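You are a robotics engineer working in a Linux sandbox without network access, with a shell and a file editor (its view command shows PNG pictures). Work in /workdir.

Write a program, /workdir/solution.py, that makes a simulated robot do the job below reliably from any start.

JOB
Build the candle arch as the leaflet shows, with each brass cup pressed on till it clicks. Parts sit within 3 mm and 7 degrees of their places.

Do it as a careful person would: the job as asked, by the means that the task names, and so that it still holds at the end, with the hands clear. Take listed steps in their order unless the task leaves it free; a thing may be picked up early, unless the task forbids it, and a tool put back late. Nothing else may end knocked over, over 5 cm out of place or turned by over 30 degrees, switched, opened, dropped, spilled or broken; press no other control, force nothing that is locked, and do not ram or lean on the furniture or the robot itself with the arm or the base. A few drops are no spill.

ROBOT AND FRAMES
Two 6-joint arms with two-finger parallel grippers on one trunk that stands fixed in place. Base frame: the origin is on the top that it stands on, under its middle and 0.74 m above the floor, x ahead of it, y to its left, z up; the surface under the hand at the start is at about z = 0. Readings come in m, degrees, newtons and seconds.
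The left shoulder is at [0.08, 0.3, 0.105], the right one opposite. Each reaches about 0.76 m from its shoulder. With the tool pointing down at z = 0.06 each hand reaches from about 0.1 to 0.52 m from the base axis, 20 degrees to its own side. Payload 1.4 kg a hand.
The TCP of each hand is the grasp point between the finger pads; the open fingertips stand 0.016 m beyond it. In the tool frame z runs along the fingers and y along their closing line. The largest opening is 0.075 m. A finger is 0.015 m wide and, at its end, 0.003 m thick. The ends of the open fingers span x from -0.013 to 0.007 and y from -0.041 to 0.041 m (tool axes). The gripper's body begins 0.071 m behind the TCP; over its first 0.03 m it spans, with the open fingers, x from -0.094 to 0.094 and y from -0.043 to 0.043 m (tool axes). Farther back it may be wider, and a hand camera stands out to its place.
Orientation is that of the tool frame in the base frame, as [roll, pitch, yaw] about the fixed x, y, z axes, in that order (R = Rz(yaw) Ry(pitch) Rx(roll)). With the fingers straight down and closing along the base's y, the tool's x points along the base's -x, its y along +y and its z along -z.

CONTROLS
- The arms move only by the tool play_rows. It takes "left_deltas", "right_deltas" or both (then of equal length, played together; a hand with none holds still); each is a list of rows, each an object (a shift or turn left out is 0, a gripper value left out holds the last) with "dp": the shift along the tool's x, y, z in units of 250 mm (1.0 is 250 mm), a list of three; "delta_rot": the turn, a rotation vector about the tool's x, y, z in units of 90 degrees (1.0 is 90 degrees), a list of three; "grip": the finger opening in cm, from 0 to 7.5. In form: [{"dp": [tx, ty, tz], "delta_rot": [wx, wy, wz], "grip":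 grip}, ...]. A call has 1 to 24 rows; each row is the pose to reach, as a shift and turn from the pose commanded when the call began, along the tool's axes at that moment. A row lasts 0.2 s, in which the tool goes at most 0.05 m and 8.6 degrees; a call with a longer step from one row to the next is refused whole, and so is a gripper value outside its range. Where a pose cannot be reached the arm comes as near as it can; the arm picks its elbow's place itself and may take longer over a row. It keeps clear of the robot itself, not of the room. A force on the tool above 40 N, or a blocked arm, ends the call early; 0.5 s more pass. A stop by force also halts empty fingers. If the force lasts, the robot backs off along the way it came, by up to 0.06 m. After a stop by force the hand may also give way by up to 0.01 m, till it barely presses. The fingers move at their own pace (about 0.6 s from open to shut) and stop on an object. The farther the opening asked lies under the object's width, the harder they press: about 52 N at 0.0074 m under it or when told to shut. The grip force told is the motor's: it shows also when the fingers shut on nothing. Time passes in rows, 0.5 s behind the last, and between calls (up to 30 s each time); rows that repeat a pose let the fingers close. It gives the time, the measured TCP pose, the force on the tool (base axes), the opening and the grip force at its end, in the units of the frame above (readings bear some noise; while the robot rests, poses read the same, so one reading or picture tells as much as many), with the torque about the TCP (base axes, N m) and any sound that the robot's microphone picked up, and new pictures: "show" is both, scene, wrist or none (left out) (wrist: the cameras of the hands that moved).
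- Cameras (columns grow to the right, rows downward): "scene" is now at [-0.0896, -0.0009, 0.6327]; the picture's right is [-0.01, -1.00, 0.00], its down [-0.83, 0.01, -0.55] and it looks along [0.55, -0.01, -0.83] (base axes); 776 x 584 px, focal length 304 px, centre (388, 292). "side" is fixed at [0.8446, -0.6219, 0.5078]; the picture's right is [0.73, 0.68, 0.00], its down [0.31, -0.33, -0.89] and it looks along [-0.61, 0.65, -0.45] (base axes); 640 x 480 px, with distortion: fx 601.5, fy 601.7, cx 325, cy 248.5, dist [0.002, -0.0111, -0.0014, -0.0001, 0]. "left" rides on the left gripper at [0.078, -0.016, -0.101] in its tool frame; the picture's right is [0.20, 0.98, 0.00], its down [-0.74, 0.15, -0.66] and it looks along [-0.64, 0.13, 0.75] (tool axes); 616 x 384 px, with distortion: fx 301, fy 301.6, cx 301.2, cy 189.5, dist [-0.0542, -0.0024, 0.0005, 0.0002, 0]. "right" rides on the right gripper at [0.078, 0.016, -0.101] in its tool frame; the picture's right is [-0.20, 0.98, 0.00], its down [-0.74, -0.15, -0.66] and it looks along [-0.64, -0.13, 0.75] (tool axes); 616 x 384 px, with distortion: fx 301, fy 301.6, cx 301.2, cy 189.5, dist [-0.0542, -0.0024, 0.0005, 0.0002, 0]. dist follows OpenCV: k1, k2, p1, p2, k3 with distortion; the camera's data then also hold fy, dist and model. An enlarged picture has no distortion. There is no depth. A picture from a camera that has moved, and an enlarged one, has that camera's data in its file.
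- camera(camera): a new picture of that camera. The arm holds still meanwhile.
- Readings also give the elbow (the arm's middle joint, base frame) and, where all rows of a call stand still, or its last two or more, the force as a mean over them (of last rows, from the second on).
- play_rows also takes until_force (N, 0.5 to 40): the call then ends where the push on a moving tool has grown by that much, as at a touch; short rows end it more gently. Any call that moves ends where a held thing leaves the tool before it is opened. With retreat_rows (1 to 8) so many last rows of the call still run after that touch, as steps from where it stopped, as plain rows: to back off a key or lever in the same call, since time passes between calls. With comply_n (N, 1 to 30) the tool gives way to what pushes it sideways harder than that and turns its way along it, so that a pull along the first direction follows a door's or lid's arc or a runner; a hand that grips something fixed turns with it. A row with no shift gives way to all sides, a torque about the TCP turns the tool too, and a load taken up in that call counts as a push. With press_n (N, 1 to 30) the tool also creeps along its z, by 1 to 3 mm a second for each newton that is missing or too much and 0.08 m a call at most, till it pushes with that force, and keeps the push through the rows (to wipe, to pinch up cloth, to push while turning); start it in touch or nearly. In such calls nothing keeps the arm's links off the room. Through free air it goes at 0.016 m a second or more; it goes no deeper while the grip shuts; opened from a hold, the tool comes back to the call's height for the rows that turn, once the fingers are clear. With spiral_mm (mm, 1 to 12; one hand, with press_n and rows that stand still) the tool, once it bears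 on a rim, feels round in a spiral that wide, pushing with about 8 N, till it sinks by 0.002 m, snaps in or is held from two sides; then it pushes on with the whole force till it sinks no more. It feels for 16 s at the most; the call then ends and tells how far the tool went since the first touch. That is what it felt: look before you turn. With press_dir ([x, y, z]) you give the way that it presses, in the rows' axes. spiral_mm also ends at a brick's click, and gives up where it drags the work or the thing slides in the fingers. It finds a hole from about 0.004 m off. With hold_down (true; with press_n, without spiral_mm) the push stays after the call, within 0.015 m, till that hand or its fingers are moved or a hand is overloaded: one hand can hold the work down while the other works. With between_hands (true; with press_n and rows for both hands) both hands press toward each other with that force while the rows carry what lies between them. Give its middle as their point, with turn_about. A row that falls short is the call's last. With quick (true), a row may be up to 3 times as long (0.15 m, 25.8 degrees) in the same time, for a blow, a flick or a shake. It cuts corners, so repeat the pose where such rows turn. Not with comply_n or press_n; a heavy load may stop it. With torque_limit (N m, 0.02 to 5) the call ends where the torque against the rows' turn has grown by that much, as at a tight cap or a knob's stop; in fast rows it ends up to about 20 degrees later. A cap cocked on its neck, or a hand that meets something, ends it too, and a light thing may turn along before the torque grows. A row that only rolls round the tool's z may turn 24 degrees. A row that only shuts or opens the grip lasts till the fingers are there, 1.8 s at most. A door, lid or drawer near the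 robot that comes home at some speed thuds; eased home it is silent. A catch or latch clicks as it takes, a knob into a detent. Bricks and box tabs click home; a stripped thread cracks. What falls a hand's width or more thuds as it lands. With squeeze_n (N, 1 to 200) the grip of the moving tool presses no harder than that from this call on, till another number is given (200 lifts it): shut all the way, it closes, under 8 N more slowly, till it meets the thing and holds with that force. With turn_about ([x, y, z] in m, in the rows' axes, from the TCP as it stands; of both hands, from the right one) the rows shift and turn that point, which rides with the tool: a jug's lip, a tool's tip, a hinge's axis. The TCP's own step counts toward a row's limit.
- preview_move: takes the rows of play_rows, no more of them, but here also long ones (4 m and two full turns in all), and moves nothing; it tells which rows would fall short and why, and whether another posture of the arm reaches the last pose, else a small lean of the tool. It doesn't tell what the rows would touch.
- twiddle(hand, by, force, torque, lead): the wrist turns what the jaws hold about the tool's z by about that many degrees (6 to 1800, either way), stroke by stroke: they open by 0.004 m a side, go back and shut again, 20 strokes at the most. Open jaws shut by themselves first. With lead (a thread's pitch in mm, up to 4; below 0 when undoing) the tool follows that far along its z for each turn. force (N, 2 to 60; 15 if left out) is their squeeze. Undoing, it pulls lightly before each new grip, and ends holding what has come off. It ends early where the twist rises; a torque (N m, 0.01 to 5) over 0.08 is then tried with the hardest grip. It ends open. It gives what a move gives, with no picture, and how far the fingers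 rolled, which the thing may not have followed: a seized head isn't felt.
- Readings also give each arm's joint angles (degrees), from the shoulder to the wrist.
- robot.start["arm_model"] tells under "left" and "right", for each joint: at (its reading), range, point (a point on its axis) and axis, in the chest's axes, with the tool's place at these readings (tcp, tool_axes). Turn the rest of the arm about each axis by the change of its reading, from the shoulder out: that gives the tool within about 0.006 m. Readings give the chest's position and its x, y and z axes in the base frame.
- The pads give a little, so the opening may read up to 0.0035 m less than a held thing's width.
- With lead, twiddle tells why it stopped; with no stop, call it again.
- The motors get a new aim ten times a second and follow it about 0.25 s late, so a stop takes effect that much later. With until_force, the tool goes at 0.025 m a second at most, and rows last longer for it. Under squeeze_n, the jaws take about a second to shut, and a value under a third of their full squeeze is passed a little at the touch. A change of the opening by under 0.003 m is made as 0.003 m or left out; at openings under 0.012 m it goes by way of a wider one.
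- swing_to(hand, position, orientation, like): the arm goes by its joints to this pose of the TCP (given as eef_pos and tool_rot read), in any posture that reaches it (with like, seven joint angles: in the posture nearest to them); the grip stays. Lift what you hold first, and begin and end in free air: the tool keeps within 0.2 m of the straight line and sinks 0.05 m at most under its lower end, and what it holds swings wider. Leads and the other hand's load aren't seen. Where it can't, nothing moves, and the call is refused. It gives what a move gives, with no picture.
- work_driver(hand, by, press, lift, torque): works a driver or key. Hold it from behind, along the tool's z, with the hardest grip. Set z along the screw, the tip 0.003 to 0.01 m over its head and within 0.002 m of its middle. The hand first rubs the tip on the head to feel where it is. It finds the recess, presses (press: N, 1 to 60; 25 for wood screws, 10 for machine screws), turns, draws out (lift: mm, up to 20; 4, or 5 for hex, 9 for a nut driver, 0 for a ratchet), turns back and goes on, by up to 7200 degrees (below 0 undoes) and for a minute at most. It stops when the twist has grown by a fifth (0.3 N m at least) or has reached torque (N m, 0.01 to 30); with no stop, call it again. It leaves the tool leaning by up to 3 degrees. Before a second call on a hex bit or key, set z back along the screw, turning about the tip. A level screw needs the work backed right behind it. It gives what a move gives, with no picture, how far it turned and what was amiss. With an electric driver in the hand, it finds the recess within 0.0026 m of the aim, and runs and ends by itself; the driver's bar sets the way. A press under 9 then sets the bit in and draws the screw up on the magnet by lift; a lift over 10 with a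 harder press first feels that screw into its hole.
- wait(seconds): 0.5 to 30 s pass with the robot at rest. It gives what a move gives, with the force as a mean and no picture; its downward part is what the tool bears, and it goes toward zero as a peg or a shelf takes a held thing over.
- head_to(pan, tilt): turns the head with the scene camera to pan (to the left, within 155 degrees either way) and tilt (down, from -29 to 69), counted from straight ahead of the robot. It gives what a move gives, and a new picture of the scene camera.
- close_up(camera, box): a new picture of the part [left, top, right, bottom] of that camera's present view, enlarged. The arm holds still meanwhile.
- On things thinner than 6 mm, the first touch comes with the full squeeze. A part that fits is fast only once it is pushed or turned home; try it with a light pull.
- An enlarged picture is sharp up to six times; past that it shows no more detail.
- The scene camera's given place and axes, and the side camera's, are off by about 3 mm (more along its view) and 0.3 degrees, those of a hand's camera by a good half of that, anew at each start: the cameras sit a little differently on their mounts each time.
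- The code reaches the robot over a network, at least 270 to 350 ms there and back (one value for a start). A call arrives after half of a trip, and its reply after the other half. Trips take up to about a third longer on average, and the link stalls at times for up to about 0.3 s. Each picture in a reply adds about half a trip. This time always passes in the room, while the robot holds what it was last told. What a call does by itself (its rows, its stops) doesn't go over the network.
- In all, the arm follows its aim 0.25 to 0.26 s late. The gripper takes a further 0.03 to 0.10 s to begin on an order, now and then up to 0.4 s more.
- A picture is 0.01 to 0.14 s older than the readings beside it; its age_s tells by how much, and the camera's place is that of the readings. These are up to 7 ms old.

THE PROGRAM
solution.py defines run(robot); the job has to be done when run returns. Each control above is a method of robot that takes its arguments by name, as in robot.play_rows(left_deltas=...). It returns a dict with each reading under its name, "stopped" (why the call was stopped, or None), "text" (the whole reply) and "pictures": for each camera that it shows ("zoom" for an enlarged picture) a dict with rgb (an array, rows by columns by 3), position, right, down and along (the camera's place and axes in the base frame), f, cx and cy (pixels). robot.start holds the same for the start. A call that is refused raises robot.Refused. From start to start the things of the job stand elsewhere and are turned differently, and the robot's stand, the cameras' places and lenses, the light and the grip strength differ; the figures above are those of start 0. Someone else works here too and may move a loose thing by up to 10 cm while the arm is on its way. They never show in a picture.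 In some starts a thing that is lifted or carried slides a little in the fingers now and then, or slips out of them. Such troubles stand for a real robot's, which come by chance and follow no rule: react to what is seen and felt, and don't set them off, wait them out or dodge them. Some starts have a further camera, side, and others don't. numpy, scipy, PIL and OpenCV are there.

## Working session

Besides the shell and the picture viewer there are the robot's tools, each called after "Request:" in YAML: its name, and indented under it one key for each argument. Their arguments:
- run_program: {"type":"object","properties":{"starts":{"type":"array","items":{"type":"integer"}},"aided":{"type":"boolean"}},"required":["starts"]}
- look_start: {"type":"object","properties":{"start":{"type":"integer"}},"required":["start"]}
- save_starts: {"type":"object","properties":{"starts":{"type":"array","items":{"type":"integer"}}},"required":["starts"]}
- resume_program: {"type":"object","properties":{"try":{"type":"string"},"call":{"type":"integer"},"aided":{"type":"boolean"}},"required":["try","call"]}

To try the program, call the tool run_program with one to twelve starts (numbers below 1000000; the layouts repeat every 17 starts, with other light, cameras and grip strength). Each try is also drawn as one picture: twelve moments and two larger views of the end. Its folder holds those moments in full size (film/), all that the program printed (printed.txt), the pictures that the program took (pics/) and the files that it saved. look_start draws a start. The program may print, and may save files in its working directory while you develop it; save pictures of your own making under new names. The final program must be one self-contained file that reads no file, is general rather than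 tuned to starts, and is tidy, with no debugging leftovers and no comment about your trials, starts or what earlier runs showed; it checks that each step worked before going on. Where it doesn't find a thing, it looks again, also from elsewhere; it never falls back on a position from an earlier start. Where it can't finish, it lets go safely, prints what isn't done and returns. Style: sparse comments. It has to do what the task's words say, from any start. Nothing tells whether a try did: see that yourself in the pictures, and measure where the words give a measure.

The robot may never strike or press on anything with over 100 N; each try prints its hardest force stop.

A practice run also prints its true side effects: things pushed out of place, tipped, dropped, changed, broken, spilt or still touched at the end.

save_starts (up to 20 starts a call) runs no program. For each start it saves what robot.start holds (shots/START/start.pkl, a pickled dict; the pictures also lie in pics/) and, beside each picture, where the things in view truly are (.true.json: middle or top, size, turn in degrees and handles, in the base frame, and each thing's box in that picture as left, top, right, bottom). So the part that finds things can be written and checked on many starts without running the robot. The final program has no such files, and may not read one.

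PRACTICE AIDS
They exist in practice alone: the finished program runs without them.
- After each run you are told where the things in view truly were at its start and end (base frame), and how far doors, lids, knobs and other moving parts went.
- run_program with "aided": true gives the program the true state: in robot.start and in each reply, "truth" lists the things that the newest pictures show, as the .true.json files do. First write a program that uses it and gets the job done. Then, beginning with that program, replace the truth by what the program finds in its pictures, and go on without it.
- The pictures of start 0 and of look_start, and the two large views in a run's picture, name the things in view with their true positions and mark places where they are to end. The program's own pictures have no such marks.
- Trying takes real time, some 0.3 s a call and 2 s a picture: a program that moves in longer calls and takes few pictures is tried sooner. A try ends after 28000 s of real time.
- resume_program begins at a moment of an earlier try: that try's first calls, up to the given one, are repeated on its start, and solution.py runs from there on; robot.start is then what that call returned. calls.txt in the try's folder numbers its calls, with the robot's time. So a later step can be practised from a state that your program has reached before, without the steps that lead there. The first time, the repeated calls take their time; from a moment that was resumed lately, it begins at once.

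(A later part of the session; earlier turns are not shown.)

```bash
cd /workdir; mkdir -p dev; cat > dev/layouts.py <<'EOF'
import json,glob,pickle,numpy as np,cv2,os
for s in range(17):
    things={}
    for f in glob.glob(f'shots/{s}/pics/*.true.json'):
        for t in json.load(open(f))['things']:
            things[(t['name'],tuple(t['centre']))]=t
    st=pickle.load(open(f'shots/{s}/start.pkl','rb'))
    print('START',s,list(st['pictures']), st['left_eef_pos'],st['right_eef_pos'],st['head pan, tilt'], st['pictures']['scene']['position'], st['pictures']['scene']['f'],st['pictures']['scene']['rgb'].shape, st['pictures']['left']['rgb'].shape,st['pictures']['left']['f'])
    for k,t in sorted(things.items()):
        print('   ',t['name'][:14],t['centre'],t['yaw'],t['tilt'],t['foot_top_z'][0],end=';')
    print()
EOF
python3 dev/layouts.py
```

```text
START 0 ['scene', 'right', 'left', 'side'] [0.399, 0.2972, 0.1361] [0.397, -0.2974, 0.1315] [-0.8, 56.6] [-0.0896 -0.0009  0.6327] 304.0 (584, 776, 3) (384, 616, 3) 301.0
    arch candle [0.412, -0.379, 0.052] -93.0 0 0.008;    arch candle [0.414, -0.331, 0.052] -93.0 0 0.008;    arch candle [0.417, -0.283, 0.052] -93.0 0 0.008;    arch candle [0.419, -0.235, 0.052] -93.0 0 0.008;    arch candle [0.422, -0.187, 0.052] -93.0 0 0.008;    brass candle c [0.16, -0.371, 0.014] -97.0 0 0.0;    brass candle c [0.279, -0.194, 0.022] -93.0 0 0.008;    candle arch fo [0.35, 0.021, 0.014] -85.0 0 0.0;    medium column [0.328, 0.192, 0.029] 3.0 54 -0.003;    medium column [0.367, 0.265, 0.047] 146.0 0 0.008;    short column [0.239, 0.215, 0.027] 50.0 0 0.0;    short column [0.396, 0.473, 0.027] 143.0 0 0.0;    tall column [0.34, 0.345, 0.06] -90.0 0 0.008;    wooden heart [0.272, 0.265, 0.034] -90.0 0 0.008;    wooden heart [0.272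, 0.425, 0.034] -90.0 0 0.008;    wooden star [0.272, 0.345, 0.039] -90.0 0 0.008;
START 1 ['scene', 'right', 'left', 'side'] [0.3989, 0.2974, 0.1265] [0.3972, -0.298, 0.1315] [-8.2, 52.2] [-0.0859 -0.0107  0.6383] 377.2 (584, 776, 3) (384, 616, 3) 301.0
    arch candle [0.41, -0.481, 0.052] -90.0 0 0.008;    arch candle [0.41, -0.433, 0.052] -90.0 0 0.008;    arch candle [0.41, -0.385, 0.052] -90.0 0 0.008;    arch candle [0.41, -0.337, 0.052] -90.0 0 0.008;    arch candle [0.41, -0.289, 0.052] -90.0 0 0.008;    brass candle c [0.195, -0.34, 0.014] -128.0 0 0.0;    brass candle c [0.255, -0.267, 0.022] -113.0 0 0.008;    candle arch fo [0.324, -0.069, 0.014] -93.0 0 0.0;    medium column [0.419, 0.128, 0.039] -140.0 0 0.0;    medium column [0.421, 0.371, 0.047] 133.0 0 0.008;    short column [0.356, 0.226, 0.035] 132.0 0 0.008;    short column [0.363, 0.326, 0.035] -6.0 0 0.008;    tall column [0.335, 0.283, 0.06] -90.0 0 0.008;    wooden heart [0.267, 0.203, 0.034] -90.0 0 0.008;    wooden heart [0.267, 0.363, 0.034] -90.0 0 0.008;    wooden star [0.267, 0.283, 0.039] -90.0 0 0.008;
START 2 ['scene', 'right', 'left', 'side'] [0.3985, 0.2973, 0.1263] [0.1577, -0.5384, 0.131] [-20.4, 58.4] [-0.0959 -0.0238  0.6304] 317.8 (584, 776, 3) (384, 616, 3) 301.0
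    arch candle [0.41, -0.581, 0.052] -90.0 0 0.008;    arch candle [0.41, -0.533, 0.052] -90.0 0 0.008;    arch candle [0.41, -0.485, 0.052] -90.0 0 0.008;    arch candle [0.41, -0.437, 0.052] -90.0 0 0.008;    arch candle [0.41, -0.389, 0.052] -90.0 0 0.008;    brass candle c [0.11, -0.454, 0.014] 88.0 0 0.0;    brass candle c [0.268, -0.403, 0.022] -90.0 0 0.008;    candle arch fo [0.287, -0.16, 0.014] -38.0 0 0.0;    medium column [0.384, 0.075, 0.047] 159.0 0 0.008;    medium column [0.418, 0.138, 0.047] 20.0 0 0.008;    short column [0.34, 0.06, 0.035] -90.0 0 0.008;    short column [0.485, 0.252, 0.011] -91.0 90 -0.004;    tall column [0.34, 0.145, 0.06] -90.0 0 0.008;    wooden heart [0.272, 0.065, 0.034] -90.0 0 0.008;    wooden heart [0.272, 0.225, 0.034] -90.0 0 0.008;    wooden star [0.272, 0.145, 0.039] -90.0 0 0.008;
START 3 ['scene', 'right', 'left', 'side'] [0.3992, 0.2974, 0.122] [0.3977, -0.2977, 0.1313] [4.2, 59.4] [-0.0929  0.0049  0.6293] 342.4 (584, 776, 3) (384, 616, 3) 301.0
    arch candle [0.41, -0.381, 0.052] -90.0 0 0.008;    arch candle [0.41, -0.333, 0.052] -90.0 0 0.008;    arch candle [0.41, -0.285, 0.052] -90.0 0 0.008;    arch candle [0.41, -0.237, 0.052] -90.0 0 0.008;    arch candle [0.41, -0.189, 0.052] -90.0 0 0.008;    brass candle c [0.214, -0.357, 0.014] 114.0 0 0.0;    brass candle c [0.236, -0.191, 0.022] -54.0 0 0.008;    candle arch fo [0.293, 0.02, 0.014] 178.0 0 0.0;    medium column [0.246, 0.215, 0.039] -106.0 0 0.0;    medium column [0.423, 0.445, 0.047] -69.0 0 0.008;    short column [0.313, 0.447, 0.035] 31.0 0 0.008;    short column [0.387, 0.346, 0.035] -168.0 0 0.008;    tall column [0.34, 0.345, 0.06] -90.0 0 0.008;    wooden heart [0.272, 0.265, 0.034] -90.0 0 0.008;    wooden heart [0.272, 0.425, 0.034] -90.0 0 0.008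;    wooden star [0.272, 0.345, 0.039] -90.0 0 0.008;
START 4 ['scene', 'right', 'left', 'side'] [0.3992, 0.2974, 0.1238] [0.3993, -0.2975, 0.1311] [4.4, 53.2] [-0.0863  0.0057  0.6369] 293.8 (584, 776, 3) (384, 616, 3) 301.0
    arch candle [0.41, -0.381, 0.052] -90.0 0 0.008;    arch candle [0.41, -0.333, 0.052] -90.0 0 0.008;    arch candle [0.41, -0.285, 0.052] -90.0 0 0.008;    arch candle [0.41, -0.237, 0.052] -90.0 0 0.008;    arch candle [0.41, -0.189, 0.052] -90.0 0 0.008;    brass candle c [0.243, -0.289, 0.022] 38.0 0 0.008;    brass candle c [0.256, -0.17, 0.022] 76.0 0 0.008;    candle arch fo [0.287, -0.001, 0.014] -172.0 0 0.0;    medium column [0.337, 0.401, 0.047] 145.0 0 0.008;    medium column [0.409, 0.271, 0.047] 114.0 0 0.008;    short column [0.352, 0.317, 0.035] -106.0 0 0.008;    short column [0.375, 0.214, 0.027] -31.0 0 0.0;    tall column [0.341, 0.36, 0.06] -93.0 0 0.008;    wooden heart [0.268, 0.284, 0.034] -93.0 0 0.008;    wooden heart [0.278, 0.444, 0.034] -93.0 0 0.008;    wooden star [0.273, 0.364, 0.039] -93.0 0 0.008;
START 5 ['scene', 'right', 'left', 'side'] [0.3995, 0.2974, 0.1117] [0.3992, -0.2975, 0.1312] [4.8, 54.8] [-0.0879  0.0061  0.6349] 359.8 (584, 776, 3) (384, 616, 3) 301.0
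    arch candle [0.41, -0.381, 0.052] -90.0 0 0.008;    arch candle [0.41, -0.333, 0.052] -90.0 0 0.008;    arch candle [0.41, -0.285, 0.052] -90.0 0 0.008;    arch candle [0.41, -0.237, 0.052] -90.0 0 0.008;    arch candle [0.41, -0.189, 0.052] -90.0 0 0.008;    brass candle c [0.181, -0.306, 0.014] 130.0 0 0.0;    brass candle c [0.324, -0.168, 0.022] -148.0 0 0.008;    candle arch fo [0.341, 0.042, 0.014] -94.0 0 0.0;    medium column [0.411, 0.345, 0.047] -170.0 0 0.008;    medium column [0.437, 0.433, 0.047] 41.0 0 0.008;    short column [0.228, 0.47, 0.027] 173.0 0 0.0;    short column [0.395, 0.23, 0.035] 19.0 0 0.008;    tall column [0.34, 0.345, 0.06] -90.0 0 0.008;    wooden heart [0.272, 0.265, 0.034] -90.0 0 0.008;    wooden heart [0.272, 0.425, 0.034] -90.0 0 0.008;    wooden star [0.272, 0.345, 0.039] -90.0 0 0.008;
START 6 ['scene', 'right', 'left', 'side'] [0.3992, 0.2979, 0.1205] [0.1584, -0.5389, 0.1292] [-9.1, 47.8] [-0.082  -0.0125  0.6442] 343.8 (584, 776, 3) (384, 616, 3) 301.0
    arch candle [0.41, -0.581, 0.052] -90.0 0 0.008;    arch candle [0.41, -0.533, 0.052] -90.0 0 0.008;    arch candle [0.41, -0.485, 0.052] -90.0 0 0.008;    arch candle [0.41, -0.437, 0.052] -90.0 0 0.008;    arch candle [0.41, -0.389, 0.052] -90.0 0 0.008;    brass candle c [0.233, -0.355, 0.014] -86.0 0 0.0;    brass candle c [0.246, -0.515, 0.022] -100.0 0 0.008;    candle arch fo [0.343, -0.173, 0.014] -100.0 0 0.0;    medium column [0.245, 0.227, 0.047] 161.0 0 0.008;    medium column [0.401, 0.152, 0.047] 132.0 0 0.008;    short column [0.399, 0.227, 0.035] 81.0 0 0.008;    short column [0.471, 0.296, 0.011] -19.0 90 -0.005;    tall column [0.343, 0.146, 0.06] -93.0 0 0.008;    wooden heart [0.27, 0.07, 0.034] -93.0 0 0.008;    wooden heart [0.279, 0.229, 0.034] -93.0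 0 0.008;    wooden star [0.275, 0.15, 0.039] -93.0 0 0.008;
START 7 ['scene', 'right', 'left', 'side'] [0.1771, 0.5314, 0.1317] [0.3988, -0.2973, 0.131] [10.8, 58.8] [-0.0933  0.0128  0.6299] 322.9 (584, 776, 3) (384, 616, 3) 301.0
    arch candle [0.41, -0.281, 0.052] -90.0 0 0.008;    arch candle [0.41, -0.233, 0.052] -90.0 0 0.008;    arch candle [0.41, -0.185, 0.052] -90.0 0 0.008;    arch candle [0.41, -0.137, 0.052] -90.0 0 0.008;    arch candle [0.41, -0.089, 0.052] -90.0 0 0.008;    brass candle c [0.268, -0.185, 0.022] -90.0 0 0.008;    brass candle c [0.291, -0.082, 0.022] -166.0 0 0.008;    candle arch fo [0.322, 0.143, 0.014] -90.0 0 0.0;    medium column [0.287, 0.604, 0.011] -172.0 90 -0.004;    medium column [0.343, 0.329, 0.047] 9.0 0 0.008;    short column [0.408, 0.449, 0.035] -95.0 0 0.008;    short column [0.413, 0.509, 0.035] 19.0 0 0.008;    tall column [0.34, 0.445, 0.06] -90.0 0 0.008;    wooden heart [0.272, 0.365, 0.034] -90.0 0 0.008;    wooden heart [0.272, 0.525, 0.034] -90.0 0 0.008;    wooden star [0.272, 0.445, 0.039] -90.0 0 0.008;
START 8 ['scene', 'right', 'left', 'side'] [0.3991, 0.2976, 0.1256] [0.3989, -0.2973, 0.131] [6.3, 66.5] [-0.1016  0.0064  0.6214] 358.0 (584, 776, 3) (384, 616, 3) 301.0
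    arch candle [0.41, -0.381, 0.052] -90.0 0 0.008;    arch candle [0.41, -0.333, 0.052] -90.0 0 0.008;    arch candle [0.41, -0.285, 0.052] -90.0 0 0.008;    arch candle [0.41, -0.237, 0.052] -90.0 0 0.008;    arch candle [0.41, -0.189, 0.052] -90.0 0 0.008;    brass candle c [0.155, -0.297, 0.014] 111.0 0 0.0;    brass candle c [0.257, -0.182, 0.022] 144.0 0 0.008;    candle arch fo [0.295, 0.057, 0.014] 140.0 0 0.0;    medium column [0.313, 0.414, 0.047] 142.0 0 0.008;    medium column [0.389, 0.267, 0.047] 50.0 0 0.008;    short column [0.368, 0.395, 0.035] -15.0 0 0.008;    short column [0.413, 0.348, 0.035] 7.0 0 0.008;    tall column [0.34, 0.345, 0.06] -90.0 0 0.008;    wooden heart [0.272, 0.265, 0.034] -90.0 0 0.008;    wooden heart [0.272, 0.425, 0.034] -90.0 0 0.008;    wooden star [0.272, 0.345, 0.039] -90.0 0 0.008;
START 9 ['scene', 'right', 'left', 'side'] [0.2232, 0.5059, 0.1264] [0.3982, -0.298, 0.1311] [9.6, 56.5] [-0.0905  0.0117  0.6327] 343.8 (584, 776, 3) (384, 616, 3) 301.0
    arch candle [0.36, -0.331, 0.052] -90.0 0 0.008;    arch candle [0.36, -0.283, 0.052] -90.0 0 0.008;    arch candle [0.36, -0.235, 0.052] -90.0 0 0.008;    arch candle [0.36, -0.187, 0.052] -90.0 0 0.008;    arch candle [0.36, -0.139, 0.052] -90.0 0 0.008;    brass candle c [0.171, -0.216, 0.016] -96.0 25 -0.005;    brass candle c [0.233, -0.103, 0.017] -19.0 43 -0.012;    candle arch fo [0.288, 0.092, 0.014] -95.0 0 0.0;    medium column [0.261, 0.482, 0.047] -47.0 0 0.008;    medium column [0.406, 0.478, 0.039] 100.0 0 0.0;    short column [0.323, 0.282, 0.035] -171.0 0 0.008;    short column [0.347, 0.509, 0.035] -5.0 0 0.008;    tall column [0.29, 0.395, 0.06] -90.0 0 0.008;    wooden heart [0.222, 0.315, 0.034] -90.0 0 0.008;    wooden heart [0.222, 0.475, 0.034] -90.0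 0 0.008;    wooden star [0.222, 0.395, 0.039] -90.0 0 0.008;
START 10 ['scene', 'right', 'left', 'side'] [0.4001, 0.2973, 0.1156] [0.3977, -0.2979, 0.1296] [-1.7, 57.8] [-0.091  -0.0021  0.6312] 340.7 (584, 776, 3) (384, 616, 3) 301.0
    arch candle [0.41, -0.431, 0.052] -90.0 0 0.008;    arch candle [0.41, -0.383, 0.052] -90.0 0 0.008;    arch candle [0.41, -0.335, 0.052] -90.0 0 0.008;    arch candle [0.41, -0.287, 0.052] -90.0 0 0.008;    arch candle [0.41, -0.239, 0.052] -90.0 0 0.008;    brass candle c [0.217, -0.335, 0.014] 38.0 0 0.0;    brass candle c [0.227, -0.213, 0.017] 138.0 33 -0.007;    candle arch fo [0.291, -0.01, 0.014] -125.0 0 0.0;    medium column [0.369, 0.404, 0.047] 62.0 0 0.008;    medium column [0.405, 0.129, 0.011] 65.0 90 -0.004;    short column [0.273, 0.422, 0.027] 79.0 0 0.0;    short column [0.418, 0.207, 0.035] -32.0 0 0.008;    tall column [0.34, 0.295, 0.06] -90.0 0 0.008;    wooden heart [0.272, 0.215, 0.034] -90.0 0 0.008;    wooden heart [0.272, 0.375, 0.034] -90.0 0 0.008;    wooden star [0.272, 0.295, 0.039] -90.0 0 0.008;
START 11 ['scene', 'right', 'left', 'side'] [0.1579, 0.5394, 0.1305] [0.3976, -0.2977, 0.1298] [29.0, 64.3] [-0.1062  0.0299  0.6238] 294.2 (584, 776, 3) (384, 616, 3) 301.0
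    arch candle [0.4, 0.031, 0.052] -86.0 0 0.008;    arch candle [0.403, -0.017, 0.052] -86.0 0 0.008;    arch candle [0.407, -0.065, 0.052] -86.0 0 0.008;    arch candle [0.411, -0.113, 0.052] -86.0 0 0.008;    arch candle [0.415, -0.16, 0.052] -86.0 0 0.008;    brass candle c [0.091, -0.076, 0.014] 120.0 0 0.0;    brass candle c [0.259, 0.006, 0.022] -86.0 0 0.008;    candle arch fo [0.298, 0.219, 0.014] 134.0 0 0.0;    medium column [0.384, 0.469, 0.047] -3.0 0 0.008;    medium column [0.391, 0.427, 0.047] 41.0 0 0.008;    short column [0.369, 0.605, 0.035] 71.0 0 0.008;    short column [0.401, 0.65, 0.035] 83.0 0 0.008;    tall column [0.341, 0.541, 0.06] -96.0 0 0.008;    wooden heart [0.265, 0.469, 0.034] -96.0 0 0.008;    wooden heart [0.282, 0.628, 0.034] -96.0 0 0.008;    wooden star [0.274, 0.548, 0.039] -96.0 0 0.008;
START 12 ['scene', 'right', 'left', 'side'] [0.2032, 0.5189, 0.1252] [0.3991, -0.2977, 0.1311] [10.9, 59.4] [-0.0938  0.0128  0.6293] 322.6 (584, 776, 3) (384, 616, 3) 301.0
    arch candle [0.41, -0.281, 0.052] -90.0 0 0.008;    arch candle [0.41, -0.233, 0.052] -90.0 0 0.008;    arch candle [0.41, -0.185, 0.052] -90.0 0 0.008;    arch candle [0.41, -0.137, 0.052] -90.0 0 0.008;    arch candle [0.41, -0.089, 0.052] -90.0 0 0.008;    brass candle c [0.243, -0.21, 0.022] -179.0 0 0.008;    brass candle c [0.353, -0.095, 0.022] 43.0 0 0.008;    candle arch fo [0.329, 0.109, 0.014] 122.0 0 0.0;    medium column [0.332, 0.385, 0.047] 89.0 0 0.008;    medium column [0.394, 0.519, 0.047] 25.0 0 0.008;    short column [0.338, 0.331, 0.035] 22.0 0 0.008;    short column [0.453, 0.544, 0.027] 67.0 0 0.0;    tall column [0.34, 0.445, 0.06] -90.0 0 0.008;    wooden heart [0.272, 0.365, 0.034] -90.0 0 0.008;    wooden heart [0.272, 0.525, 0.034] -90.0 0 0.008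;    wooden star [0.272, 0.445, 0.039] -90.0 0 0.008;
START 13 ['scene', 'right', 'left', 'side'] [0.3983, 0.2974, 0.1319] [0.3983, -0.2976, 0.1311] [4.1, 54.8] [-0.0879  0.0051  0.6349] 358.9 (584, 776, 3) (384, 616, 3) 301.0
    arch candle [0.405, -0.231, 0.052] -87.0 0 0.008;    arch candle [0.408, -0.279, 0.052] -87.0 0 0.008;    arch candle [0.41, -0.327, 0.052] -87.0 0 0.008;    arch candle [0.412, -0.375, 0.052] -87.0 0 0.008;    arch candle [0.415, -0.423, 0.052] -87.0 0 0.008;    brass candle c [0.156, -0.318, 0.014] -33.0 0 0.0;    brass candle c [0.236, -0.23, 0.022] 68.0 0 0.008;    candle arch fo [0.348, -0.025, 0.014] -103.0 0 0.0;    medium column [0.32, 0.46, 0.011] 177.0 90 -0.004;    medium column [0.49, 0.444, 0.011] -14.0 90 -0.004;    short column [0.296, 0.164, 0.027] 6.0 0 0.0;    short column [0.39, 0.302, 0.035] -128.0 0 0.008;    tall column [0.332, 0.3, 0.06] -92.0 0 0.008;    wooden heart [0.26, 0.223, 0.034] -92.0 0 0.008;    wooden heart [0.267, 0.382, 0.034] -92.0 0 0.008;    wooden star [0.264, 0.302, 0.039] -92.0 0 0.008;
START 14 ['scene', 'right', 'left', 'side'] [0.3986, 0.2977, 0.1262] [0.398, -0.2977, 0.1311] [5.1, 57.2] [-0.0904  0.0062  0.6319] 337.0 (584, 776, 3) (384, 616, 3) 301.0
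    arch candle [0.41, -0.381, 0.052] -90.0 0 0.008;    arch candle [0.41, -0.333, 0.052] -90.0 0 0.008;    arch candle [0.41, -0.285, 0.052] -90.0 0 0.008;    arch candle [0.41, -0.237, 0.052] -90.0 0 0.008;    arch candle [0.41, -0.189, 0.052] -90.0 0 0.008;    brass candle c [0.236, -0.28, 0.022] -66.0 0 0.008;    brass candle c [0.242, -0.181, 0.022] 86.0 0 0.008;    candle arch fo [0.3, 0.129, 0.014] -9.0 0 0.0;    medium column [0.309, 0.422, 0.047] 11.0 0 0.008;    medium column [0.484, 0.438, 0.011] 89.0 90 -0.002;    short column [0.368, 0.299, 0.035] 155.0 0 0.008;    short column [0.374, 0.232, 0.035] -72.0 0 0.008;    tall column [0.34, 0.345, 0.06] -90.0 0 0.008;    wooden heart [0.272, 0.265, 0.034] -90.0 0 0.008;    wooden heart [0.272, 0.425, 0.034] -90.0 0 0.008;    wooden star [0.272, 0.345, 0.039] -90.0 0 0.008;
START 15 ['scene', 'right', 'left', 'side'] [0.399, 0.2976, 0.1271] [0.158, -0.5387, 0.1319] [-18.1, 63.5] [-0.1006 -0.0195  0.6246] 342.8 (584, 776, 3) (384, 616, 3) 301.0
    arch candle [0.413, -0.582, 0.052] -90.0 0 0.008;    arch candle [0.413, -0.534, 0.052] -90.0 0 0.008;    arch candle [0.413, -0.486, 0.052] -90.0 0 0.008;    arch candle [0.413, -0.438, 0.052] -90.0 0 0.008;    arch candle [0.414, -0.39, 0.052] -90.0 0 0.008;    brass candle c [0.253, -0.395, 0.022] -157.0 0 0.008;    brass candle c [0.261, -0.468, 0.022] -60.0 0 0.008;    candle arch fo [0.293, -0.167, 0.014] -74.0 0 0.0;    medium column [0.389, 0.092, 0.047] 124.0 0 0.008;    medium column [0.413, 0.235, 0.047] 130.0 0 0.008;    short column [0.226, 0.262, 0.027] -47.0 0 0.0;    short column [0.456, 0.274, 0.027] -54.0 0 0.0;    tall column [0.34, 0.145, 0.06] -90.0 0 0.008;    wooden heart [0.272, 0.065, 0.034] -90.0 0 0.008;    wooden heart [0.272, 0.225, 0.034] -90.0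 0 0.008;    wooden star [0.272, 0.145, 0.039] -90.0 0 0.008;
START 16 ['scene', 'right', 'left', 'side'] [0.21, 0.5155, 0.1363] [0.3977, -0.2972, 0.1319] [16.4, 56.5] [-0.0923  0.02    0.6328] 334.9 (584, 776, 3) (384, 616, 3) 301.0
    arch candle [0.41, -0.281, 0.052] -90.0 0 0.008;    arch candle [0.41, -0.233, 0.052] -90.0 0 0.008;    arch candle [0.41, -0.185, 0.052] -90.0 0 0.008;    arch candle [0.41, -0.137, 0.052] -90.0 0 0.008;    arch candle [0.41, -0.089, 0.052] -90.0 0 0.008;    brass candle c [0.164, -0.247, 0.014] 91.0 0 0.0;    brass candle c [0.222, -0.074, 0.017] -57.0 29 -0.008;    candle arch fo [0.337, 0.11, 0.014] -90.0 0 0.0;    medium column [0.391, 0.316, 0.039] 40.0 0 0.0;    medium column [0.392, 0.518, 0.047] -76.0 0 0.008;    short column [0.274, 0.304, 0.011] 132.0 90 -0.002;    short column [0.379, 0.455, 0.035] 102.0 0 0.008;    tall column [0.34, 0.445, 0.06] -90.0 0 0.008;    wooden heart [0.272, 0.365, 0.034] -90.0 0 0.008;    wooden heart [0.272, 0.525, 0.034] -90.0 0 0.008;    wooden star [0.272, 0.445, 0.039] -90.0 0 0.008;
```

```bash
cd /workdir; cat > dev/mont.py <<'EOF'
import pickle,numpy as np,cv2
ims=[]
for s in range(17):
    st=pickle.load(open(f'shots/{s}/start.pkl','rb'))
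    im=st['pictures']['scene']['rgb'][:,:,::-1]
    c=cv2.resize(im[80:420,100:680],None,fx=1.3,fy=1.3,interpolation=cv2.INTER_CUBIC)
    cv2.putText(c,str(s),(5,30),0,1,(0,255,255),2)
    ims.append(c)
ims.append(ims[0]*0)
for k in range(3):
    g=ims[k*6:k*6+6]
    cv2.imwrite(f'dev/m{k}.png',np.vstack([np.hstack(g[i:i+2]) for i in (0,2,4)]))
EOF
python3 dev/mont.py
```

```text
(no output)
```

View /workdir/dev/m0.png

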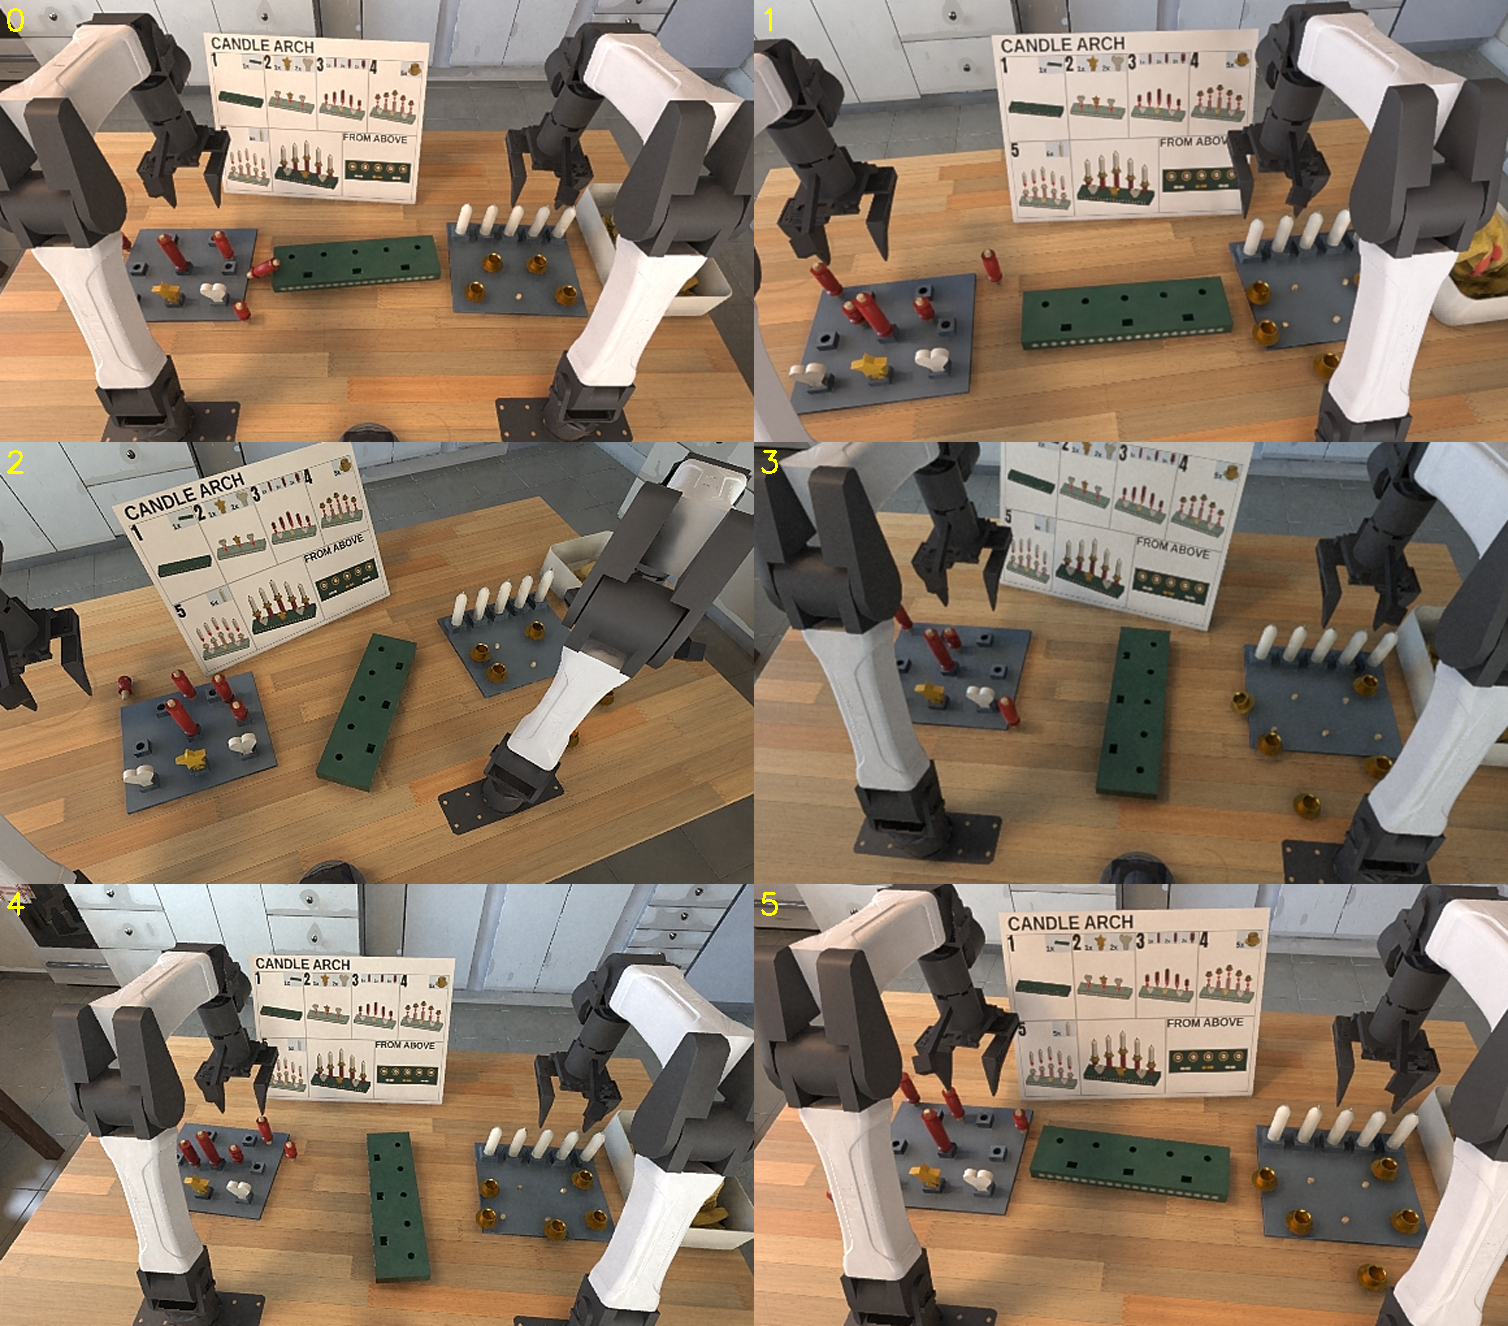

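View /workdir/dev/m1.png

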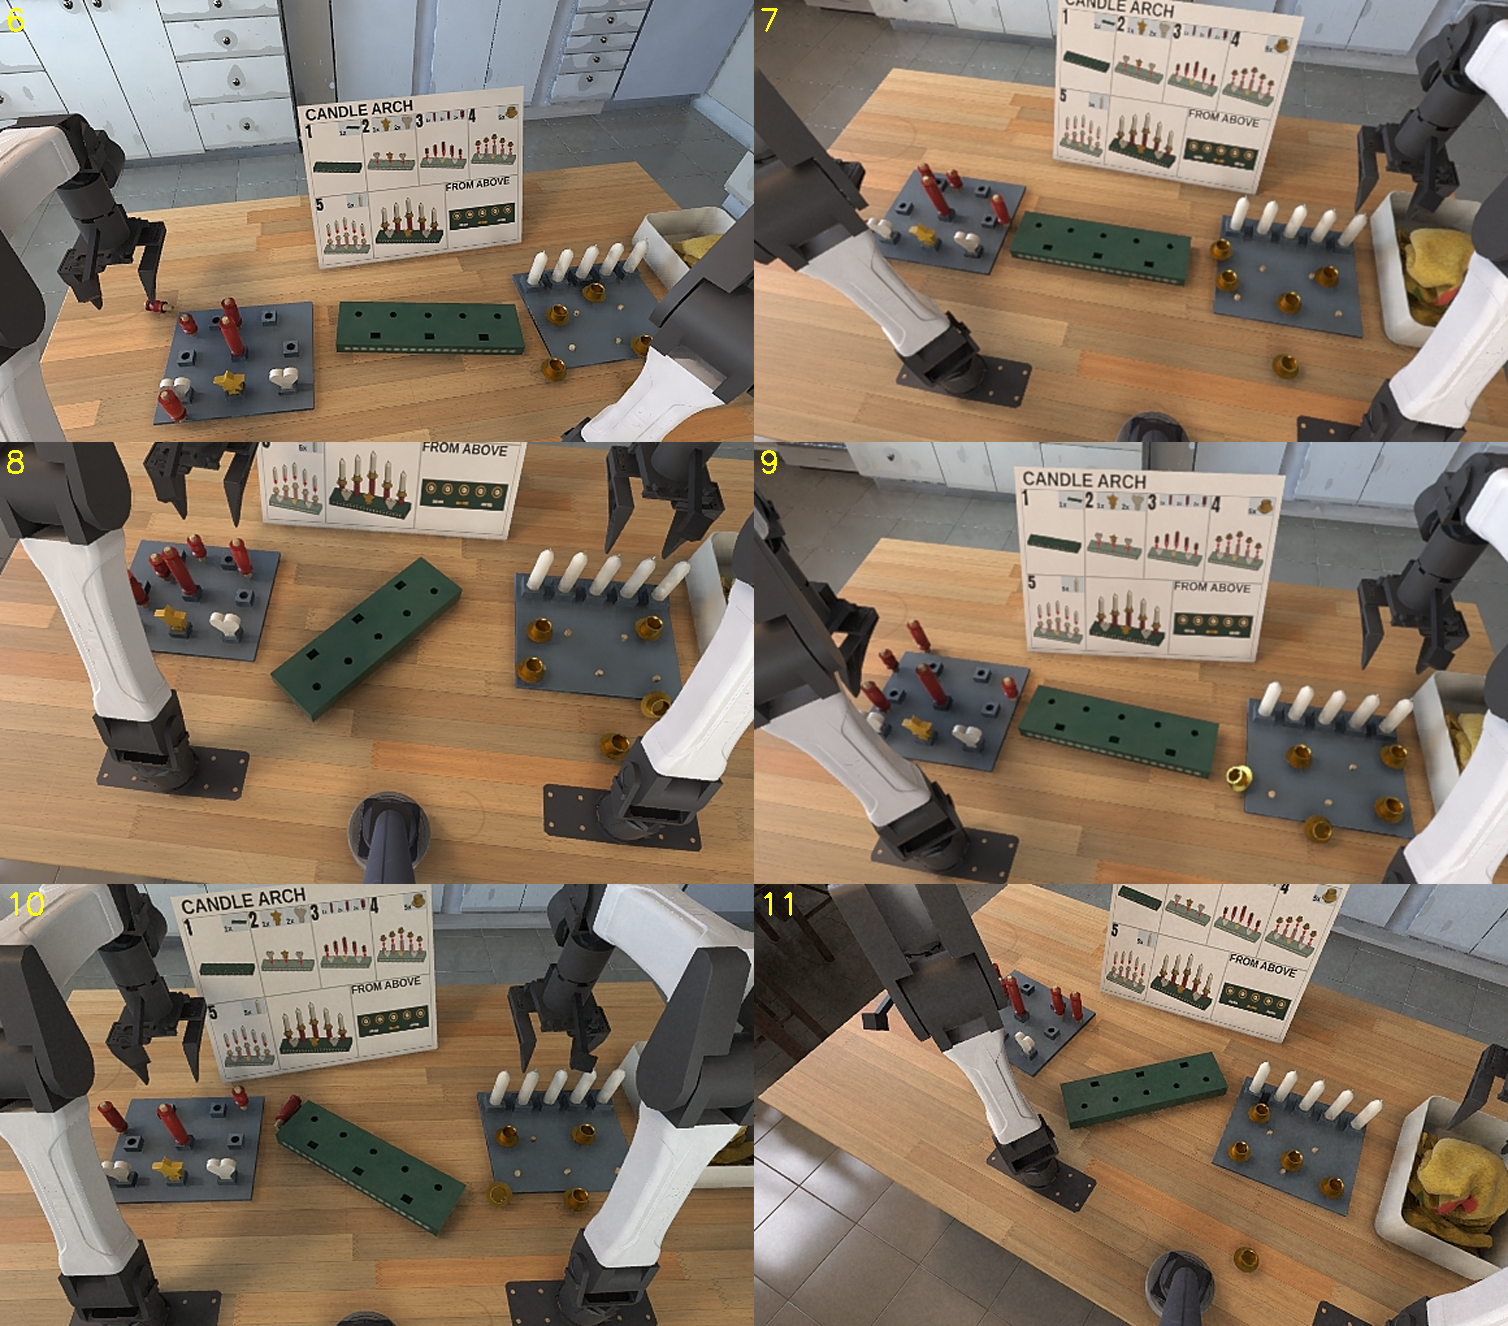

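View /workdir/dev/m2.png

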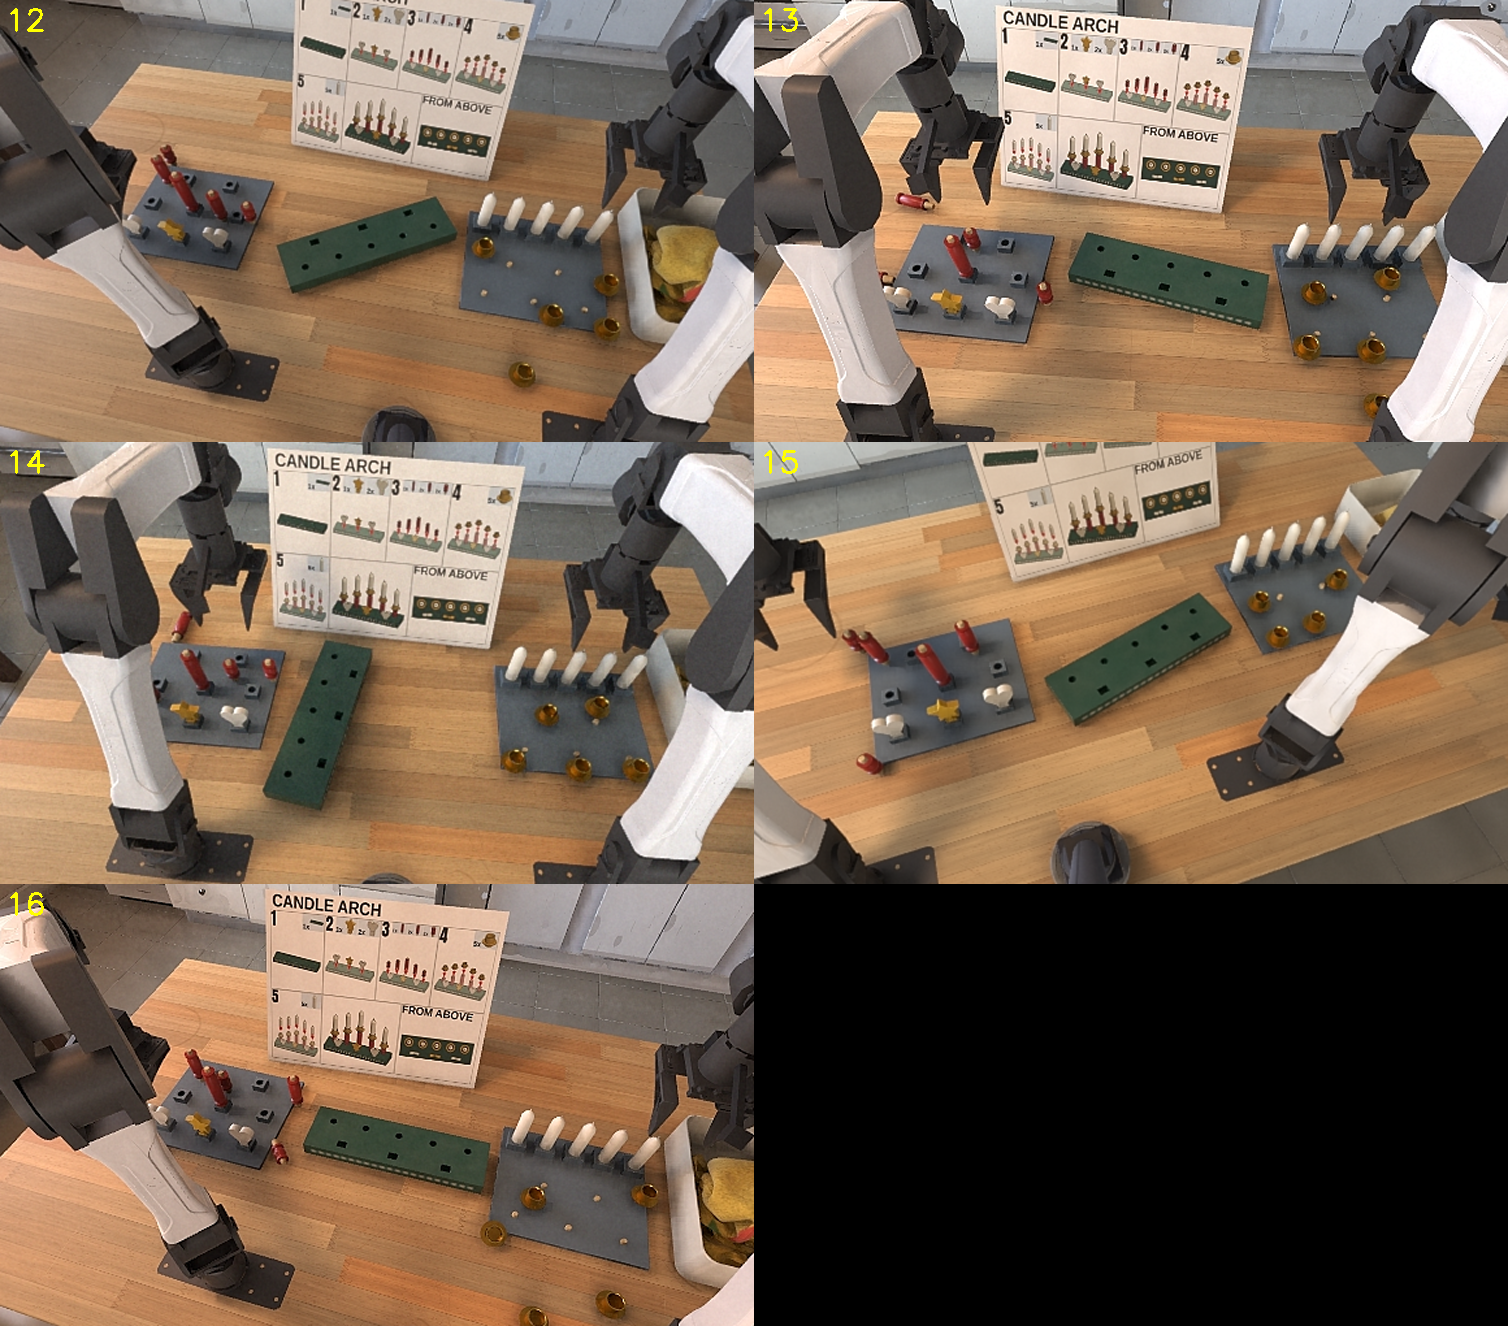

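```bash
cd /workdir
cat > dev/kin.py <<'EOF'
import numpy as np
from scipy.spatial.transform import Rotation as Rot
def rpy(a): return Rot.from_euler('xyz',a,degrees=True).as_matrix()
def to_rpy(R): return Rot.from_matrix(R).as_euler('xyz',degrees=True)
def rv(v): return Rot.from_rotvec(v).as_matrix()
def logR(R): return Rot.from_matrix(R).as_rotvec()
def T(R,p):
    M=np.eye(4);M[:3,:3]=R;M[:3,3]=p;return M
def fk_model(m,q,chest=np.array([0,0,.1049])):
    M=np.eye(4)
    for i in range(7):
        ax=np.array(m['axis'][i])
        if not ax.any(): continue
        ax=ax/np.linalg.norm(ax)
        R=rv(ax*np.radians(q[i]-m['at'][i]));p=np.array(m['point'][i])
        M=M@T(R,p-R@p)
    M=M@T(np.array(m['tool_axes']).T,m['tcp'])
    M[:3,3]+=chest
    return M
def zero_model(m):
    q=[0,0,0,90,0,90,0]
    M=np.eye(4);out=[]
    for i in range(7):
        ax=np.array(m['axis'][i])
        if not ax.any(): continue
        ax=ax/np.linalg.norm(ax);p=np.array(m['point'][i])
        out.append((M[:3,:3]@ax,M[:3,:3]@p+M[:3,3]))
        R=rv(ax*np.radians(q[i]-m['at'][i]))
        M=M@T(R,p-R@p)
    return out,M@T(np.array(m['tool_axes']).T,m['tcp'])
if __name__=='__main__':
    import pickle
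    np.set_printoptions(precision=4,suppress=True)
    for s in (0,2,11):
        st=pickle.load(open(f'shots/{s}/start.pkl','rb'))
        for h in ('left','right'):
            o,M=zero_model(st['arm_model'][h])
            print(s,h,st[h+'_joint angles'])
            for a,p in o: print('  ',a,p)
            print(M)
EOF
python3 dev/kin.py; python3 -c "
import pkgutil; print([m.name for m in pkgutil.iter_modules() if m.ispkg and 'site-packages' in m.module_finder.path])"; python3 --version; which gcc cc
```

```text
0 left [0.2, 25.1, 0.0, 71.3, 83.4, 89.7, 0.5]
   [ 0.  0. -1.] [ 0.06    0.3    -0.0409]
   [0. 1. 0.] [0.08 0.3  0.  ]
   [0. 1. 0.] [0.0799 0.3    0.264 ]
   [ 0.  1. -0.] [0.325 0.3   0.324]
   [ 0. -0.  1.] [0.3989 0.3    0.3634]
   [-1.  0.  0.] [0.4343 0.3    0.324 ]
[[ 0.      0.      1.      0.5653]
 [-0.      1.     -0.      0.3   ]
 [-1.     -0.0001 -0.      0.28  ]
 [ 0.      0.      0.      1.    ]]
0 right [0.2, 24.9, 0.0, 72.7, 82.7, 89.7, 0.5]
   [0. 0. 1.] [ 0.06   -0.3    -0.0409]
   [0.0001 1.     0.    ] [ 0.08 -0.3   0.  ]
   [0.0001 1.     0.    ] [ 0.08   -0.2999  0.2641]
   [ 0.0001  1.     -0.    ] [ 0.325 -0.3    0.324]
   [-0.0001  0.     -1.    ] [ 0.399  -0.3001  0.3635]
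   [ 1.     -0.0001 -0.    ] [ 0.4343 -0.3     0.3239]
[[-0.      0.0001  1.      0.5653]
 [-0.0001  1.     -0.0001 -0.3   ]
 [-1.     -0.     -0.      0.2799]
 [ 0.      0.      0.      1.    ]]
2 left [0.3, 24.8, 0.0, 74.0, 81.1, 89.7, 0.5]
   [ 0.  0. -1.] [ 0.06    0.3    -0.0409]
   [-0.  1.  0.] [0.08 0.3  0.  ]
   [-0.  1. -0.] [0.08  0.3   0.264]
   [-0.  1. -0.] [0.325 0.3   0.324]
   [-0.0001 -0.      1.    ] [0.3989 0.3    0.3635]
   [-1.      0.     -0.0001] [0.4343 0.3001 0.3241]
[[ 0.0001  0.0001  1.      0.5653]
 [-0.0001  1.     -0.      0.3   ]
 [-1.     -0.0002  0.0001  0.28  ]
 [ 0.      0.      0.      1.    ]]
2 right [-59.0, 1.2, 0.0, 102.1, 76.8, 90.6, -58.9]
   [0. 0. 1.] [ 0.06   -0.3    -0.0409]
   [0.0001 1.     0.    ] [ 0.08 -0.3   0.  ]
   [0.0001 1.     0.    ] [ 0.08   -0.3     0.2641]
   [0.0001 1.     0.    ] [ 0.325 -0.3    0.324]
   [ 0.0001 -0.     -1.    ] [ 0.399  -0.3     0.3636]
   [ 1.     -0.0002  0.0002] [ 0.4343 -0.3     0.324 ]
[[ 0.0002  0.0002  1.0001  0.5652]
 [-0.0001  1.     -0.0002 -0.3001]
 [-1.     -0.0001  0.0002  0.28  ]
 [ 0.      0.      0.      1.    ]]
11 left [-59.0, 1.3, 0.0, 102.2, 76.5, 90.6, -58.8]
   [ 0.  0. -1.] [ 0.06    0.3    -0.0409]
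   [0. 1. 0.] [0.08 0.3  0.  ]
   [ 0.  1. -0.] [0.08   0.3    0.2641]
   [ 0.  1. -0.] [0.3251 0.3    0.324 ]
   [-0.  0.  1.] [0.399  0.2999 0.3635]
   [-1.      0.     -0.0001] [0.4344 0.3    0.3239]
[[ 0.      0.0001  1.      0.5653]
 [ 0.      1.     -0.      0.3001]
 [-1.     -0.      0.0001  0.28  ]
 [ 0.      0.      0.      1.    ]]
11 right [0.2, 25.2, 0.0, 72.6, 82.6, 89.8, 0.2]
   [0. 0. 1.] [ 0.06   -0.3    -0.0409]
   [0.0001 1.     0.    ] [ 0.08 -0.3   0.  ]
   [ 0.0001  1.     -0.    ] [ 0.08  -0.3    0.264]
   [ 0.0001  1.     -0.    ] [ 0.325 -0.3    0.324]
   [-0.0001  0.     -1.    ] [ 0.399  -0.3     0.3635]
   [ 1.      0.     -0.0001] [ 0.4343 -0.3     0.324 ]
[[-0.0001 -0.      1.      0.5653]
 [ 0.      1.      0.     -0.3   ]
 [-1.     -0.     -0.0001  0.28  ]
 [ 0.      0.      0.      1.    ]]
['OpenGL', 'PIL', 'absl', 'etils', 'fsspec', 'glfw', 'importlib_resources', 'mujoco', 'numpy', 'scipy', 'zipp']
Python 3.13.15which: no gcc in (/usr/local/sbin:/usr/local/bin:/usr/sbin:/usr/bin:/sbin:/bin)
which: no cc in (/usr/local/sbin:/usr/local/bin:/usr/sbin:/usr/bin:/sbin:/bin)
```

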